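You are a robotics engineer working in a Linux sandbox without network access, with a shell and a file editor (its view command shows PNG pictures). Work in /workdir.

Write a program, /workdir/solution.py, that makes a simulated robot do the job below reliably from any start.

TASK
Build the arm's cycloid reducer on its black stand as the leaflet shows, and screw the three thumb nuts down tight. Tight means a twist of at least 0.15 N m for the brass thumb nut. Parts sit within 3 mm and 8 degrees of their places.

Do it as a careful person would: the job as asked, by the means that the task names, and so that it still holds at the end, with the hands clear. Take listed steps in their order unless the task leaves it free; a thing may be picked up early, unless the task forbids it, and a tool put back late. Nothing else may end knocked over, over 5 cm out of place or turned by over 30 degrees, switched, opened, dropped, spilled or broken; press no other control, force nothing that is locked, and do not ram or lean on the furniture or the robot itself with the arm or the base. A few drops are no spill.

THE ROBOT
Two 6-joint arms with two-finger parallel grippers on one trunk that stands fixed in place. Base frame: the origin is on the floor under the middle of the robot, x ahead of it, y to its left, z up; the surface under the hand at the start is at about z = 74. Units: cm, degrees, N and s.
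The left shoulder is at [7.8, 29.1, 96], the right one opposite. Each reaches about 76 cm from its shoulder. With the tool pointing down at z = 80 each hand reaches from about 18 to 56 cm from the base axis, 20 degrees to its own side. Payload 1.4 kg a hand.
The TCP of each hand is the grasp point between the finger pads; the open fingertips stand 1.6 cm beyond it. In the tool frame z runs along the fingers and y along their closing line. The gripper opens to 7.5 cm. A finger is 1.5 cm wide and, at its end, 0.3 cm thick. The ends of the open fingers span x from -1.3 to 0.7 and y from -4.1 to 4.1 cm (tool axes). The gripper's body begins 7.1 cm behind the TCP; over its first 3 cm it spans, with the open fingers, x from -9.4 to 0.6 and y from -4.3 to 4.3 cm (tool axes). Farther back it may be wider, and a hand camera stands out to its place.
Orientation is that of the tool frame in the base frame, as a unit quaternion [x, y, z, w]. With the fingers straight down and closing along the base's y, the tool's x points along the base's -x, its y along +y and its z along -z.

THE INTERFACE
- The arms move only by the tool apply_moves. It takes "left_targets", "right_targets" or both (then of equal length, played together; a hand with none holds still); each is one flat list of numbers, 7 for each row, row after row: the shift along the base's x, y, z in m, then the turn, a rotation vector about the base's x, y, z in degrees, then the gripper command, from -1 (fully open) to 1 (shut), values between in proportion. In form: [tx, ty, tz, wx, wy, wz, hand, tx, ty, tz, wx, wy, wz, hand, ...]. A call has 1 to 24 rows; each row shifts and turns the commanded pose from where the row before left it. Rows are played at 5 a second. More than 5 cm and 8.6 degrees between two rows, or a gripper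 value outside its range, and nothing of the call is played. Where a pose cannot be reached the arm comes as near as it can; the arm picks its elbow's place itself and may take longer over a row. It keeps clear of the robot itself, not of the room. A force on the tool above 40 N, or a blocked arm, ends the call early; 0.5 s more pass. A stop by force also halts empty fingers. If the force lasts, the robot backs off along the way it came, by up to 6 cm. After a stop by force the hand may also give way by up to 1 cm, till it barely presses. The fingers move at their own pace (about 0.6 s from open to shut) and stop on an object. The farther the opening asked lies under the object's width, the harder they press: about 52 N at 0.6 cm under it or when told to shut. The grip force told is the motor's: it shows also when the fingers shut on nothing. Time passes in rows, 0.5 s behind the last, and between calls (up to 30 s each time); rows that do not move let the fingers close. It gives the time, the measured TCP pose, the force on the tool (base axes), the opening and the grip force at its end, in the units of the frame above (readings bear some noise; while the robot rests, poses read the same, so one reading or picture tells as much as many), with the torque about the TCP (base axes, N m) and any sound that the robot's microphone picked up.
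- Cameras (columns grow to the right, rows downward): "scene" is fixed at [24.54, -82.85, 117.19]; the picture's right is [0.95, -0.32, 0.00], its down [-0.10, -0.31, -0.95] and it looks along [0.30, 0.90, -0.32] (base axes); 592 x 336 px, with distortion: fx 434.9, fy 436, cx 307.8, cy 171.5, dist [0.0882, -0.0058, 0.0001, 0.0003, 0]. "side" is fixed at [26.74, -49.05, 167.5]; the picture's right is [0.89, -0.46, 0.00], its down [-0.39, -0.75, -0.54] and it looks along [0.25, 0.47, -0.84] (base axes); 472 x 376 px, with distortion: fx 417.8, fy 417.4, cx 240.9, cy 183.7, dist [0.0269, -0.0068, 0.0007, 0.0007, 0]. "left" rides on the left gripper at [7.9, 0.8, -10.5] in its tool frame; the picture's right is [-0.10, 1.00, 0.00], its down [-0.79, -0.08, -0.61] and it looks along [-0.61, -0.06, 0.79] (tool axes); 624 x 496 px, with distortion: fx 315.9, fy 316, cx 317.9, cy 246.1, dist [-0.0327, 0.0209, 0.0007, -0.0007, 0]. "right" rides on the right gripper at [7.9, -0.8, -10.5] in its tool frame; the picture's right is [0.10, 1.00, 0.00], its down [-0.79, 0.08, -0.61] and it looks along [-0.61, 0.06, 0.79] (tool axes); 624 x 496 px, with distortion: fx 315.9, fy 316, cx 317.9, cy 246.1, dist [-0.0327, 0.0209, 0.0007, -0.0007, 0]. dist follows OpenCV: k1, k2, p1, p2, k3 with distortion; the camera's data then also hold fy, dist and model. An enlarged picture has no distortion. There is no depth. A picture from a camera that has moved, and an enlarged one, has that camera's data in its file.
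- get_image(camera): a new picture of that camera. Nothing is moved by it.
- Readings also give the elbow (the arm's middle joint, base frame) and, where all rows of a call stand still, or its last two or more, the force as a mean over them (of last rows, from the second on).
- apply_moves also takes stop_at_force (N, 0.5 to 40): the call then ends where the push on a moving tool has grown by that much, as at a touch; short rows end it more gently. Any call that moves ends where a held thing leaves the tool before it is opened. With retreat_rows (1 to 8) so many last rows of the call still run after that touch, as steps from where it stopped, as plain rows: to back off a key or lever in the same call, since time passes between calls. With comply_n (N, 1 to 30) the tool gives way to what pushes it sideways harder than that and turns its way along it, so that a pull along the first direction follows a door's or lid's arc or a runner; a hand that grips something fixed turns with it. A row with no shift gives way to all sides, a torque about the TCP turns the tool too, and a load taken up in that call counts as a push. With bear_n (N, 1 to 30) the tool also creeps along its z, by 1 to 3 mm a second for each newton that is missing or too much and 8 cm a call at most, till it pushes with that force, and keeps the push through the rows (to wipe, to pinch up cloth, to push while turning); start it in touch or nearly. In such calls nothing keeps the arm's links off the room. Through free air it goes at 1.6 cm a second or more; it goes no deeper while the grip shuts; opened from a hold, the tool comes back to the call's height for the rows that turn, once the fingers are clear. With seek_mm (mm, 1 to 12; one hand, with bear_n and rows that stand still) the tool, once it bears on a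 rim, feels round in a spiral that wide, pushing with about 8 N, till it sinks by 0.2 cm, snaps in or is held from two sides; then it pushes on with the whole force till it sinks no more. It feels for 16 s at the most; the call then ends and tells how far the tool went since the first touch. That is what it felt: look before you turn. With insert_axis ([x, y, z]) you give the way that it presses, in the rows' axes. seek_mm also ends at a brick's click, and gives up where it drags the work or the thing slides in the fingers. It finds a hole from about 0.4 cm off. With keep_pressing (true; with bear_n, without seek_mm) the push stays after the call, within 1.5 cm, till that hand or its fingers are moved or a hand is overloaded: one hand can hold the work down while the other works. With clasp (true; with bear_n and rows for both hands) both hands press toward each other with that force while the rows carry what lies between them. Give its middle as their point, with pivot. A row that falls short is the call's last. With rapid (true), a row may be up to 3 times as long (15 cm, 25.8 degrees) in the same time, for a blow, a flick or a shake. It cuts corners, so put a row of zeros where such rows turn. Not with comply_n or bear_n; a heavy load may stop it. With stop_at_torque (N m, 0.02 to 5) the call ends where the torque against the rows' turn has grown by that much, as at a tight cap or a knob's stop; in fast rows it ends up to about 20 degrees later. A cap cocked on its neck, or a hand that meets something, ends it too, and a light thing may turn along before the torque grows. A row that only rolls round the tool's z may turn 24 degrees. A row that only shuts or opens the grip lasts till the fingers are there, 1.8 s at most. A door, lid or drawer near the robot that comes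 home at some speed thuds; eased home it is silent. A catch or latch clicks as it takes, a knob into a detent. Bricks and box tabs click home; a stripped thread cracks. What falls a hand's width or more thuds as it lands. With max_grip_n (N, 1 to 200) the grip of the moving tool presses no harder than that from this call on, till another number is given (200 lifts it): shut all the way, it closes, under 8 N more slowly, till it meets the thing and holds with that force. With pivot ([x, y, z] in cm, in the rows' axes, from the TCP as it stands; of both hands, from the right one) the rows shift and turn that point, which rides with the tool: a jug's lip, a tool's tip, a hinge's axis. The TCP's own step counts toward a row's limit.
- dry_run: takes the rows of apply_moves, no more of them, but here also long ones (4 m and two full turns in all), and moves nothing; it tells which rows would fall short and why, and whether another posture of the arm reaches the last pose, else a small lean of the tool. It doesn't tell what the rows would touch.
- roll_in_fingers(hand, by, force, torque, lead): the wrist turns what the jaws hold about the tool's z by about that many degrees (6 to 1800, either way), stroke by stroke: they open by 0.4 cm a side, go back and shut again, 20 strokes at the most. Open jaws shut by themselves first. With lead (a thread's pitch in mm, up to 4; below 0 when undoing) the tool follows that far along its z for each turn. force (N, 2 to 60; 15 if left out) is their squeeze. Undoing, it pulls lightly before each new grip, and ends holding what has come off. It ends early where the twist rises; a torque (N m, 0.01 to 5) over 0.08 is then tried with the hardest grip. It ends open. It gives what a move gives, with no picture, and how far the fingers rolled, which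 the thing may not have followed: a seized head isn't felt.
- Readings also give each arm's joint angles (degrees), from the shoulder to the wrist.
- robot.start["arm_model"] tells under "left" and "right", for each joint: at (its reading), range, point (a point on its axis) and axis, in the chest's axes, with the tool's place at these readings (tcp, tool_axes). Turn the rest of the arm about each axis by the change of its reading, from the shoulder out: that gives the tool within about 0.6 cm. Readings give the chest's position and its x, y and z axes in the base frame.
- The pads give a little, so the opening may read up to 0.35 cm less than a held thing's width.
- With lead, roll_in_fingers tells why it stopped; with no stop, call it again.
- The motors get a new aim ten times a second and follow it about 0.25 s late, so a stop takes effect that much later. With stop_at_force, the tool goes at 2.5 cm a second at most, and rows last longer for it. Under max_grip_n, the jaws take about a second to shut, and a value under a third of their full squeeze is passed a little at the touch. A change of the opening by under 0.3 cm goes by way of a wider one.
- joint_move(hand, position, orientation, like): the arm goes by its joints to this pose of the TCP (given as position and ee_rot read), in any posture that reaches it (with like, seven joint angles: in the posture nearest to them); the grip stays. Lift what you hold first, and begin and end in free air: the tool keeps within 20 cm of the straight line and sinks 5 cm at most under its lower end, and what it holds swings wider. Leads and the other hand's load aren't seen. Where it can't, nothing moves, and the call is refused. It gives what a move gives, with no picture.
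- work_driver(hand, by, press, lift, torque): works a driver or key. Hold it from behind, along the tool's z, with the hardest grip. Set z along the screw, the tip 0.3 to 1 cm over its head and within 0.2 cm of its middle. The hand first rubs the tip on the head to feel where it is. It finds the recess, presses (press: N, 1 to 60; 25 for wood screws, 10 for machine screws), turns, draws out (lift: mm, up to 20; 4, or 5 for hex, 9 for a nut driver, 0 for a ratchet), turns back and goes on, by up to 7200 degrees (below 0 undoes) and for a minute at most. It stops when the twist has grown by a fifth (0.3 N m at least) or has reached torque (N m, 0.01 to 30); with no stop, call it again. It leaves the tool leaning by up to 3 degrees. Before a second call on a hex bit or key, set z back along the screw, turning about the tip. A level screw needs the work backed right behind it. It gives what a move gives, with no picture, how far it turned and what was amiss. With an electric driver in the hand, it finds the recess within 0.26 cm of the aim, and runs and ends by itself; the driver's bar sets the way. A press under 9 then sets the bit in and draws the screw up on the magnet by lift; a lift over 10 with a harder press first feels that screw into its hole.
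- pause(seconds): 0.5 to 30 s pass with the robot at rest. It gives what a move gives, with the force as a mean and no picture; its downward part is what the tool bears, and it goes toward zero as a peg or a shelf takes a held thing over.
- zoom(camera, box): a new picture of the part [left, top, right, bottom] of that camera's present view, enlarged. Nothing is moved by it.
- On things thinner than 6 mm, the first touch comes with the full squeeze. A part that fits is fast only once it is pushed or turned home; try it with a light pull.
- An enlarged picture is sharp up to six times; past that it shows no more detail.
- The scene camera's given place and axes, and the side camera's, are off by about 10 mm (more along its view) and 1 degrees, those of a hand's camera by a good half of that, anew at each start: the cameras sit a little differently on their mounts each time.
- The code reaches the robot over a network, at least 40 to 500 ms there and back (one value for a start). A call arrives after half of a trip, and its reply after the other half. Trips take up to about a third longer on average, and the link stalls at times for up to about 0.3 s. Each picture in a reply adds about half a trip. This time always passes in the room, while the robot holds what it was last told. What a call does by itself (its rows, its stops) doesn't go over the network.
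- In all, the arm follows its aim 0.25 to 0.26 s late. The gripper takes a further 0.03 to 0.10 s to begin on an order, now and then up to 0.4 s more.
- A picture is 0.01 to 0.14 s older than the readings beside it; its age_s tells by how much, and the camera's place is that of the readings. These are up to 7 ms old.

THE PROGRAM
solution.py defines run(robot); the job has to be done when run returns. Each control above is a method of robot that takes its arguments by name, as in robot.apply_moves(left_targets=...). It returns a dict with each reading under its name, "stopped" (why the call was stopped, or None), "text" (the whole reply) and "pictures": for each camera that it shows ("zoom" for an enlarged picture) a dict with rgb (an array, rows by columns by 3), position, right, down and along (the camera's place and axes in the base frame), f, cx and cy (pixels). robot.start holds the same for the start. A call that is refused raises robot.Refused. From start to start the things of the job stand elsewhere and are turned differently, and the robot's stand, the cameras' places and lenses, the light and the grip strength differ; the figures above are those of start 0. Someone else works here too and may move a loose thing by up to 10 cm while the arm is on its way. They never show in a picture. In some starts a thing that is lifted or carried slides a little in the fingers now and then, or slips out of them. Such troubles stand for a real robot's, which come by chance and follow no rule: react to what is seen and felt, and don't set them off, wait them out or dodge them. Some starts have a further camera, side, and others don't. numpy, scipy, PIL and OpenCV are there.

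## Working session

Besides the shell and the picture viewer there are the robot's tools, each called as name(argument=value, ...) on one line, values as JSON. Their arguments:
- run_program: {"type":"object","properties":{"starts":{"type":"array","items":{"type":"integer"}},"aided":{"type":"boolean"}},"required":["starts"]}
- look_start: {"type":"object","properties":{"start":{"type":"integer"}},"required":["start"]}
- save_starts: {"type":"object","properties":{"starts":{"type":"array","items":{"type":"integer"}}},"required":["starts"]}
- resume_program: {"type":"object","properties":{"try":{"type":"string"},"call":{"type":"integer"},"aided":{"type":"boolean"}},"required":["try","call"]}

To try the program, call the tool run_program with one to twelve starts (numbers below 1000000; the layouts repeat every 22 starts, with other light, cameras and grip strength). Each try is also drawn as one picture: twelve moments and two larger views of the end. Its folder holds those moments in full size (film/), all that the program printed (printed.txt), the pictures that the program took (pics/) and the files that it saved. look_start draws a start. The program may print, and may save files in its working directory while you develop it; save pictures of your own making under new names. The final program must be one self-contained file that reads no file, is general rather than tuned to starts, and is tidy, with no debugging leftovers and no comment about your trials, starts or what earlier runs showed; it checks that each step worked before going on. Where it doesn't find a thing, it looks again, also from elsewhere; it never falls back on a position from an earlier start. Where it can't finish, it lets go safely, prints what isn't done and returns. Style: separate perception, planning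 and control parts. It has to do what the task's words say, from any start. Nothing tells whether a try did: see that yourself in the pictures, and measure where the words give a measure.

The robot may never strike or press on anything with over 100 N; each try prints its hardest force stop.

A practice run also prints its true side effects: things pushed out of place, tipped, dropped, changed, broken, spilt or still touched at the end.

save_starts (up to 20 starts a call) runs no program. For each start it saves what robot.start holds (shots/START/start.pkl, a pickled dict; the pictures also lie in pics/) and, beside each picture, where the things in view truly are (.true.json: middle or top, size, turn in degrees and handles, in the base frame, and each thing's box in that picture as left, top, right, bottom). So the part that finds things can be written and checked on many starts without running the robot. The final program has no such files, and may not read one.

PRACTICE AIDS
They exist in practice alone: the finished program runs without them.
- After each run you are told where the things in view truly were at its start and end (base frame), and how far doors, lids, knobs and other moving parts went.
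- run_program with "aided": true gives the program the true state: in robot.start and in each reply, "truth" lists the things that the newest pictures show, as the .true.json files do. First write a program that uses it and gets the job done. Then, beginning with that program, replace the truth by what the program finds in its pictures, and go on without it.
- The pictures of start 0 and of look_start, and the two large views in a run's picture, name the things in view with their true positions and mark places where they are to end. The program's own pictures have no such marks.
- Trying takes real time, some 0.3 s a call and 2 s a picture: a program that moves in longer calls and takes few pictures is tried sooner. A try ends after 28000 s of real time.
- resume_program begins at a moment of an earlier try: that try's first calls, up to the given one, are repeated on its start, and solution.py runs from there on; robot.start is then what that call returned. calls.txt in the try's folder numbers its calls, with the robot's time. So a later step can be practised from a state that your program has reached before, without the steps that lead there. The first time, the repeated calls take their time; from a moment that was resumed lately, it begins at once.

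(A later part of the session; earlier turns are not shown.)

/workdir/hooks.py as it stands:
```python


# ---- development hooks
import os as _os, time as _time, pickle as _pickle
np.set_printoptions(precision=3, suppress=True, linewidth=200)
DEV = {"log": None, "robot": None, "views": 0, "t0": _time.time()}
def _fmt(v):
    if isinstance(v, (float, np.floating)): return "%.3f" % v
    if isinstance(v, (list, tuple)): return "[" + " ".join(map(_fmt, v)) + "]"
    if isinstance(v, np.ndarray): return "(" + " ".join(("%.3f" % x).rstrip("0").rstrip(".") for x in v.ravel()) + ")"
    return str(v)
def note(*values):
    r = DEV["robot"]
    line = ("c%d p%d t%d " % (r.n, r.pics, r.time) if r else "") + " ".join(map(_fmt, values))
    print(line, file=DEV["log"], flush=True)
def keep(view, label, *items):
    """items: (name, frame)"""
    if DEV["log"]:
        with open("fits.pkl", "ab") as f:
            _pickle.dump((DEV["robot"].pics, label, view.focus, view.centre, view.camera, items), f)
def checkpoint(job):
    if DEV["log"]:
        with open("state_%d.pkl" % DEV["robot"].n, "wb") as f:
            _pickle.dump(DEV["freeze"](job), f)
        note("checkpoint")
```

```bash
cd /workdir; ls; wc -l src/*.py; cat build.sh; cat ed.py
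```

```text
__pycache__
a.txt
b.txt
build.sh
c.txt
chk.py
devlib.py
devrun.py
drops.py
e1.py
e2.py
e3.py
e4.py
e5.py
e6.py
ed.py
fake.py
greys.pkl
hooks.py
l1.txt
l2.txt
lay.py
lib.py
mp.py
nv.sh
o1.txt
o2.txt
parts_data.py
pics
runs
rv.py
shots
sol_drops.py
sol_fetch.py
sol_hard.py
sol_whole.py
solution.py
src
src_017
src_020
src_029
src_031
stand_fits.pkl
start0
t1.py
t10.py
t11.py
t12.py
t13.py
t14.py
t15.py
t16.py
t17.py
t18.py
t19.py
t2.py
t20.py
t21.py
t22.py
t23.py
t24.py
t25.py
t26.py
t27.py
t28.py
t29.py
t3.py
t30.py
t31.py
t32.py
t33.py
t34.py
t35.py
t36.py
t37.py
t38.py
t39.py
t4.py
t40.py
t41.py
t42.py
t43.py
t44.py
t45.py
t46.py
t47.py
t48.py
t49.py
t5.py
t50.py
t51.py
t52.py
t53.py
t54.py
t55.py
t56.py
t57.py
t58.py
t59.py
t6.py
t60.py
t61.py
t62.py
t63.py
t64.py
t65.py
t66.py
t67.py
t68.py
t69.py
t7.py
t70.py
t71.py
t72.py
t73.py
t8.py
t9.py
tones.pkl
tune.py
util.py
v
    21 src/00_head.py
   165 src/10_geom.py
    97 src/20_body.py
   181 src/25_things.py
   196 src/30_vision.py
    71 src/34_calibration.py
   407 src/36_detect.py
   509 src/40_plan.py
   231 src/50_arm.py
   294 src/55_scout.py
   405 src/60_job.py
  2577 total
#!/bin/bash
# lib.py = all sources with development hooks; "final" writes solution.py without them
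cd /workdir; cat src/*.py hooks.py > lib.py
if [ "$1" = final ]; then cat src/*.py | grep -v '#dev$' > solution.py; fi
def sub(path,*pairs):
    import glob
    path=glob.glob('/workdir/src/'+path+'*')[0]; s=open(path).read()
    for a,b in zip(pairs[::2],pairs[1::2]):
        assert s.count(a)==1,(path,a,s.count(a)); s=s.replace(a,b)
    open(path,'w').write(s)
def block(path,start,new):
    """replaces the def/class that begins with start"""
    import glob,re
    path=glob.glob('/workdir/src/'+path+'*')[0]; L=open(path).read().split('\n')
    ix=[i for i,l in enumerate(L) if l.lstrip().startswith(start)]; assert len(ix)==1,(start,ix)
    i=ix[0]; ind=len(L[i])-len(L[i].lstrip()); j=i+1
    while j<len(L) and (not L[j].strip() or len(L[j])-len(L[j].lstrip())>ind): j+=1
    if new.strip():
        while not L[j-1].strip(): j-=1
        L[i:j]=new.strip('\n').split('\n')
    else: del L[i:j]
    open(path,'w').write('\n'.join(L))
```

```bash
cd /workdir; cat src/60_job.py
```

```text
# ======================================================================================
# The job
# ======================================================================================

SQUEEZE = 0.8  # how far under a part's width the fingers are told to close
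TIGHT = 0.3  # N m as read; twice what is asked, since the joints' friction is in the reading


class Job:
    """Brings the parts to their seats one by one, and tightens the nuts."""

    def __init__(self, robot):
        self.robot = robot
        self.arms = {hand: Arm(robot, hand) for hand in HANDS}
        self.scene = Scene()
        self.scout = Scout(self.arms, self.scene)
        self.tight = []

    @property
    def models(self):
        return {hand: self.arms[hand].model for hand in self.scout.calibrated}

    def work(self):
        if self.scene.eccentric is not None: self.prepare = int  #dev
        self.persist(self.prepare)
        checkpoint(self)  #dev
        if self.scene.fitted: self.fetch = int  #dev
        self.fetch()
        if self.scene.fitted and self.scene.fitted[-1].kind is NUT and self.scene.fitted[-1] not in self.tight: self.persist(self.tighten, self.scene.fitted[-1])  #dev
        while open_seats(self.scene):
            self.persist(self.fit_next)
            checkpoint(self)  #dev
            if self.scene.fitted[-1].kind is NUT:
                self.persist(self.tighten, self.scene.fitted[-1])
                checkpoint(self)  #dev

    def undone(self):
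        counts = [(kind, kind.count - sum(part.kind is kind for part in self.scene.fitted)) for kind in KINDS]
        return ([f"{count} x {kind.name} not fitted" for kind, count in counts if count]
                + [f"{NUT.count - len(self.tight)} x {NUT.name} not tightened"])

    def persist(self, step, *arguments, attempts=8):
        """Tries a step till it works, each time with empty hands and in another way."""
        self.scene.shunned.clear()
        for attempt in range(attempts):
            try:
                if attempt:
                    self.free_hands()
                return step(*arguments)
            except (Setback, self.robot.Refused) as setback:
                print("Setback:", setback)
                note("SETBACK", setback)  #dev
                checkpoint(self)  #dev
                self.scene.shunned += [self.arms[hand].tool[:3, :3] for hand in self.scout.working]
        raise Setback("it does not work after several attempts")

    def free_hands(self):
        """Sets down what a hand still holds, and notes where it lost what it held."""
        for arm in [self.arms[hand] for hand in self.scout.working]:
            arm.steady()
            arm.grip(arm.opening)
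            if arm.load and arm.holding:
                self.set_down(arm, resting_spot(arm.model, self.scene, arm.tool, arm.load))
            elif arm.load:
                self.write_off(arm)
            elif arm.holding:
                arm.grip(arm.gap + 1)

    def prepare(self):
        self.scout.calibrate()
        if self.scene.stand is None:
            raise Setback("the stand was not found")
        self.scout.survey(KINDS)
        self.scout.scan_outskirts()
        self.scene.set_gear(self.scout.shaft_yaw())

    def withdraw(self):
        self.free_hands()
        for hand in list(self.scout.working):
            self.scout.park(hand)

    def fetch(self):
        """Brings up the parts behind the stand while it is bare; what stays there is tried again in its turn."""
        try:
            for _ in range(14):
                if not self.persist(self.fetch_next):
                    break
                checkpoint(self)  #dev
        except Setback:
            self.persist(self.free_hands)

    def fetch_next(self):
        self.scout.survey(KINDS)
        plan = plan_fetch(self.models, self.scene)
        if plan.cost < 45:
            self.carry_out(plan)
        return plan.cost < 45

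    def fit_next(self):
        scene, seat = self.scene, open_seats(self.scene)[0]
        placing = seat_costs(self.models, scene, seat)
        if scene.strewn and self.scout.is_in(seat):
            return self.see_home(*self.go_over(seat, placing), seat)
        if scene.strewn:
            self.scout.scan_stand(seat.kind)
            scene.strewn = False
        arm = self.take_up(seat.kind, placing)
        self.insert(arm, seat)
        self.see_home(arm, self.let_go(arm), seat)

    def go_over(self, seat, placing):
        """Takes an empty hand over a seat; gives the arm, and how the seat's part would sit in its fingers."""
        hand = min(placing, key=lambda hand: placing[hand].min())
        part = Part(seat.kind, self.scene.stand @ seat.at(seat.release))
        grasp, arm = grasps(part)[lowest(placing[hand])], self.scout.call(hand)
        arm.travel(Obstacles(self.scene), over(part, grasp), seat.kind.width + 0.7)
        return arm, inverse(grasp) @ part.frame

    def take_up(self, kind, placing, by_top=False):
        """Gets a part into a hand, by way of the table where no first grasp suits the place that it is for."""
        for _ in range(8):
            plan = plan_carry(self.models, self.scene, self.scout.find(kind), placing, by_top=by_top)
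            if plan.hand is None:
                break
            self.carry_out(plan)
            if self.arms[plan.hand].load:
                return self.arms[plan.hand]
        for part in self.scene.spare(kind):
            self.scene.lose(part, 10)
        raise Setback("the " + kind.name + " cannot be taken up")

    def carry_out(self, plan):
        arm = self.scout.call(plan.hand)
        seen, grasp = self.approach(arm, plan)
        if grasp is None:
            return
        if plan.means == "rake":
            self.rake(arm, plan, seen)
        elif plan.means == "hook":
            self.hook(arm, plan.part, grasp, plan.shift)
        elif plan.means == "push":
            self.slide(arm, plan.part, shifted(grasp, -0.5 * unit(plan.shift)), plan.shift + 0.5 * unit(plan.shift))
        else:
            self.pick(arm, plan.part, seen, grasp)
            if plan.spot is not None:
                self.set_down(arm, plan.spot)

    def approach(self, arm, plan):
        """Looks at a part from close by. Gives it as seen, and the grasp for it unless the plan no longer suits."""
        part, kind, model = plan.part, plan.part.kind, arm.model
        before, above = Part(kind, part.frame), lookout(model, Obstacles(self.scene, part), part, plan.grasp)
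        arm.travel(Obstacles(self.scene), above, plan.opening)
        aside = not np.allclose(above[:3, :3], plan.grasp[:3, :3])
        seen = self.scout.inspect(arm, part)
        seen = Part(kind, part.frame) if aside else seen
        turned = wrap(part.yaw - before.yaw, 2 * np.pi / (2 if part.lying else kind.fold or 1))
        turned *= (kind is not FLANGE or part.lying) and plan.means == "pinch" and not part.aslant
        tipped = part.aslant and length(difference(before.frame, part.frame)[3:]) > 5 * DEG
        grasp = upright(seen.foot, turned) @ shifted(plan.grasp, -before.foot)
        note("pick", kind.name, arm.hand, "moved", part.foot - before.foot, turned / DEG, "joints", model.joints(plan.grasp) / DEG, model.joints(grasp)[2] / DEG, "aside" * aside)  #dev
        if not (length(part.foot - before.foot) < 1.5 and abs(turned) < 12 * DEG and not tipped
                and stretch(model.joints(grasp)) < stretch(model.joints(plan.grasp)) + 7):
            return seen, None
        if aside and plan.means != "rake":
            arm.travel(Obstacles(self.scene), over(part, grasp))
        return seen, grasp

    def slide(self, arm, part, start, push):
        """Takes the tool down to a pose at a part, and pushes the part along the table."""
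        arm.move(shifted(start, 1.2 * EZ))
        arm.reach(start)
        if (arm.tool - start)[2, 3] < 0.6:
            for share in (0.3, 1):
                arm.move(shifted(start, share * push - 0.15 * EZ), pace=0.15)
        went = (arm.tool - start)[:3, 3]
        note("sweep", went, push)  #dev
        keep(arm.look(part.centre + went, 4), "dragged", ("fingers%f" % arm.gap, arm.tool), (part.kind.name, shifted(part.frame, went)))  #dev
        arm.move(shifted(arm.tool, 3.5 * EZ - 0.5 * unit(push)))
        self.scene.lose(part, 5)
        self.scene.forget(part.foot + went, 9)
        if length(went - push) > 2:
            raise Setback("the hand is held up as it slides the " + part.kind.name)

    def hook(self, arm, part, start, shift):
        """Presses the shut fingertips into a part's bore, and draws the part along the table."""
        if not arm.reach(shifted(start, 0.8 * EZ)):
            raise Setback("the fingers do not get to the " + part.kind.name)
        arm.press(carry(start, FINGERTIP[0]), start, 5)
        arm.drag(shifted(start, shift), 5)
        note("sweep", (arm.tool - start)[:3, 3], shift)  #dev
        arm.move(shifted(arm.tool, 3.5 * EZ))
        self.scene.lose(part, 5)
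        self.scene.forget(part.foot + shift, 9)

    def rake(self, arm, plan, seen):
        """Sets the flange over a part that the fingers cannot get at, and draws the part along by its pins."""
        cage = cage_for(self.scene, seen)
        self.take_up(FLANGE, {plan.hand: plan.raking}, by_top=True)
        frames = [shifted(cage.frame, share * plan.shift) for share in (0, 0.2, 0.5, 1)]
        turned = best_turn(arm.model, Obstacles(self.scene, plan.part), arm.load, frames, 120)
        start = cage.frame @ turned @ inverse(arm.load.frame)
        arm.travel(Obstacles(self.scene), shifted(start, 2.5 * EZ))
        self.check_load(arm)
        self.slide(arm, plan.part, shifted(start, cage.foot - carry(start, arm.load.frame[:3, 3])), plan.shift)
        self.check_load(arm)
        self.set_down(arm, resting_spot(arm.model, self.scene, arm.tool, arm.load))

    def pick(self, arm, part, seen, grasp):
        if part.by_top:
            arm.reach(shifted(grasp, 0.9 * EZ))
        self.take(arm, seen, grasp)
        self.scene.loose.remove(part)
        arm.move(shifted(arm.tool, 2.5 * EZ))
        self.check_load(arm)

    def check_load(self, arm):
        """Looks at the held part, unless the stand hides it."""
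        underside = Part(arm.load.kind, shifted(arm.held, -arm.load.kind.height * EZ))
        if in_sight(arm.model, Obstacles(self.scene, *self.scene.loose), underside, arm.tool) > 0.9:
            self.scout.inspect_load(arm)

    def take(self, arm, part, grasp):
        kind = part.kind
        if not arm.reach(grasp):
            raise Setback("the fingers do not get down to the " + kind.name)
        held = inverse(arm.tool) @ part.frame
        arm.grip(kind.width - SQUEEZE)
        note("gripped", arm.gap, held[:3, 3])  #dev
        if abs(arm.gap - kind.width) > 0.5:
            raise Setback("the fingers missed the " + kind.name)
        if part.lying:  # the pads turn it square to them
            square = turn(np.cross(held[:3, 2], unit(held[:3, 2] * (1, 0, 1))))
            held = pose(square, PINCH) @ shifted(held, -PINCH)
        arm.load = Part(kind, shifted(held, -EY * Part(kind, held).centre[1]))

    def set_down(self, arm, spot):
        """Leaves the held part on the table; spot holds the place and the tool's axes."""
        kind = arm.load.kind
        tool = shifted(spot, spot[:3, 3] - Part(kind, spot @ arm.load.frame).foot)
        arm.travel(Obstacles(self.scene), shifted(tool, 2.2 * EZ))
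        arm.move(shifted(tool, 0.5 * EZ))
        arm.press(spot[:3, 3], shifted(tool, -0.2 * EZ), 0.5)
        part = Part(kind, arm.held)
        note("set down", part.foot, lean(part.frame) / DEG)  #dev
        if not part.lying:
            part.frame = upright(np.r_[part.foot[:2], TABLE], part.yaw)
        arm.load = None
        self.scene.loose.append(part)
        arm.grip(opening_for(kind))
        arm.move(shifted(arm.tool, 3.5 * EZ))

    def insert(self, arm, seat):
        """Slips the held part over what it has to go on, and lowers it till the fingers can let go."""
        def holding_at(height):
            return self.scene.stand @ seat.at(height) @ inverse(arm.load.frame)

        frames = [self.scene.stand @ seat.at(height) for height in (seat.release, seat.entry + 1.8)]
        turned = best_turn(arm.model, Obstacles(self.scene), arm.load, frames, seat.kind.fold or 60)
        arm.load.frame = arm.load.frame @ inverse(turned)
        arm.travel(Obstacles(self.scene), holding_at(seat.entry + 1.6))
        for _ in range(4):
            stand = self.enter(arm, seat)
            if stand is not None and self.lower(arm, seat, stand):
                return
            arm.move(holding_at(seat.entry + 0.7))
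        raise Setback("the " + seat.kind.name + " does not go on")

    def enter(self, arm, seat):
        """Gets the held part's underside past the entry; gives the stand's pose as last seen, or None."""
        def offset():
            return (inverse(stand) @ arm.held - seat.at(seat.entry))[:3, 3]

        stand = self.line_up(arm, seat)
        arm.sink(arm.held[:3, 3], offset()[2] + 0.55)
        for radius in (0.13, 0.28, 0.4):
            if offset()[2] > -0.33:
                note("sank", offset())  #dev
                arm.jiggle(arm.held[:3, 3], 1.5, radius, 0.1 / seat.kind.radius * bool(seat.kind.fold))
        stand = self.scout.sight_seat(arm, seat)
        note("sunk", -offset()[2], offset()[:2], "F", arm.force)  #dev
        return stand if offset()[2] < -0.25 and length(offset()[:2]) < 0.4 else None

    def line_up(self, arm, seat):
        """Brings the held part just above where it enters; gives the stand's pose as last seen."""
        for attempt in range(10):
            stand = self.scout.sight_seat(arm, seat)
            target, held = stand @ seat.at(seat.entry), arm.held
            point, twist = held[:3, 3], turn_vector(target @ inverse(held))
            gap, landing = point[2] - target[2, 3], arm.landing(point)
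            miss, ease = landing @ (target[:3, 3] - 0.08 * EZ - point), 1 + max(attempt - 2, 0) / 6
            note("line", seat.kind.name, "gap", gap, "miss", miss, "twist", twist / DEG)  #dev
            low = gap < 0.05 and length(miss) > seat.slack
            if low:
                arm.move(shifted(arm.tool, (0.6 - gap) * EZ))
            if low or gap > 0.85 or length(miss) > 0.4 or length(twist[:2]) > 1.8 * DEG * ease:
                arm.move(shifted(target, 0.45 * np.r_[-landing[:, 2], 1]) @ inverse(arm.load.frame))
            elif max(length(miss), abs(twist[2]) * max(seat.kind.radius, 3)) > seat.slack * ease:
                arm.wiggle(point, miss, twist[2])
            else:
                return stand
        raise Setback("the " + seat.kind.name + " cannot be lined up")

    def lower(self, arm, seat, stand):
        """Takes a part that has entered the rest of the way down; tells whether it got there.

        A part that has to mesh is tried at a few turns to either side.
        """
        def above():
            return (inverse(stand) @ arm.held)[2, 3] - seat.release

        def holding_at(height):
            return stand @ seat.at(seat.release + height) @ upright((0, 0, 0), yaw) @ inverse(arm.load.frame)

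        for yaw in np.array([0, 8, -8, 16, -16, 24, -24] if seat.kind in (CAM, FLANGE) else [0]) * DEG:
            if yaw:
                arm.move(shifted(arm.tool, 0.3 * EZ))
                arm.move(holding_at(above()))
            if above() > 0.1:
                arm.press(arm.held[:3, 3], holding_at(0), 3 * (seat.release == seat.height))
            for force, radius, twist in ((2, 0.15, 0.1), (3, 0.28, 0.15), (6, 0.2, 0.18))[:1 if yaw else 3]:
                if above() > 0.18:
                    arm.jiggle(arm.held[:3, 3], force, radius, twist / seat.kind.radius)
            note("lowered", above(), yaw / DEG)  #dev
            if above() < -0.2 and seat.release > seat.height:
                arm.move(shifted(arm.tool, -above() * EZ))
            if above() <= 0.18:
                return True
        return False

    def let_go(self, arm):
        """Opens the fingers over the stand; gives how the part sat in them."""
        load = arm.load
        self.write_off(arm)
        arm.grip(load.kind.width + 0.7)
        return load.frame

    def write_off(self, arm):
        """Notes that a hand no longer holds its part, which may now be anywhere near."""
        self.scene.forget(arm.tool[:3, 3], 22)
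        self.scene.strewn |= length((arm.tool - self.scene.stand)[:2, 3]) < 16
        arm.load = None

    def see_home(self, arm, held, seat):
        """Checks a part in its seat. One that stands proud is pressed home, or else taken out again."""
        kind, part = seat.kind, Part(seat.kind, seat.frame)
        top = kind.height - kind.grip_height
        for force in (4, 10, None):
            arm.move(self.scene.stand @ seat.at(seat.release + top + 1.2) @ inverse(held))
            height, stand = self.scout.sight_fitted(arm, part, seat.height, seat.entry + 0.2)
            if height < seat.height + 0.17:
                return self.scene.seat(part)
            if force:
                arm.grip(sum(kind.face) - 0.3)
                arm.press(arm.tool[:3, 3], stand @ seat.at(seat.height + top) @ inverse(held), force)
                arm.jiggle(arm.tool[:3, 3], force, 0.08, 0.1 / kind.radius)
        arm.grip(kind.width + 0.7)
        self.take(arm, Part(kind, stand @ seat.at(height)), stand @ seat.at(max(height, seat.release)) @ inverse(held))
        self.scene.strewn = False
        raise Setback("the " + kind.name + " does not go home")

    def tighten(self, nut):
        """Turns a nut down its stud, stroke by stroke, till it is tight."""
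        scene, twists = self.scene, [0]
        hand, grips = plan_stroke(self.models, scene, nut)
        if len(grips) < 4:
            raise Setback("there is no room to turn the nut")
        arm = self.scout.call(hand)
        arm.travel(Obstacles(scene), shifted(grips[0], carry(scene.stand, nut.foot + 3 * EZ)), opening_for(NUT))
        for _ in range(10 * len(YAWS) // len(grips)):
            nut.frame[2, 3], stand = self.scout.sight_fitted(arm, nut, THREAD_END, THREAD_START + 0.2)
            turns = (nut.foot[2] - THREAD_END) / PITCH
            drops = np.linspace(0, 0.25 if nut.foot[2] > THREAD_START - 0.05 else 0.08, len(grips))
            tools = [shifted(grip, carry(stand, nut.foot - drop * EZ)) for grip, drop in zip(grips, drops)]
            if not arm.reach(tools[0]):
                raise Setback("the fingers do not get down to the nut")
            arm.grip(NUT.width - SQUEEZE)
            free = 0 if twists[-1] > TIGHT else int((turns - 0.4) * len(YAWS))
            done = 1
            while done < len(tools) and min(twists[-2:]) < TIGHT:
                arm.sweep(tools[done:max(free, done + 2)])
                done = min(max(free, done + 2), len(tools))
                twists.append(arm.torque[2])
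                note("twist", turns, done, arm.torque, arm.force, arm.gap)  #dev
                if not arm.holding:
                    raise Setback("the fingers slid off the nut")
            arm.grip(opening_for(NUT))
            if min(twists[-2:]) >= TIGHT:
                if turns > 2.5:
                    raise Setback("the nut binds before it is down")
                return self.tight.append(nut)
            arm.sweep(tools[done - 2::-1])
        raise Setback("the nut does not get tight")


def run(robot):
    job = Job(robot)
    try:
        job.work()
        print("The reducer is built and its nuts are tight.")
    except Setback:
        print("Not done:", "; ".join(job.undone()))
    try:
        job.persist(job.withdraw)
    except Setback:
        print("Not done: the hands are not clear of the work.")
```

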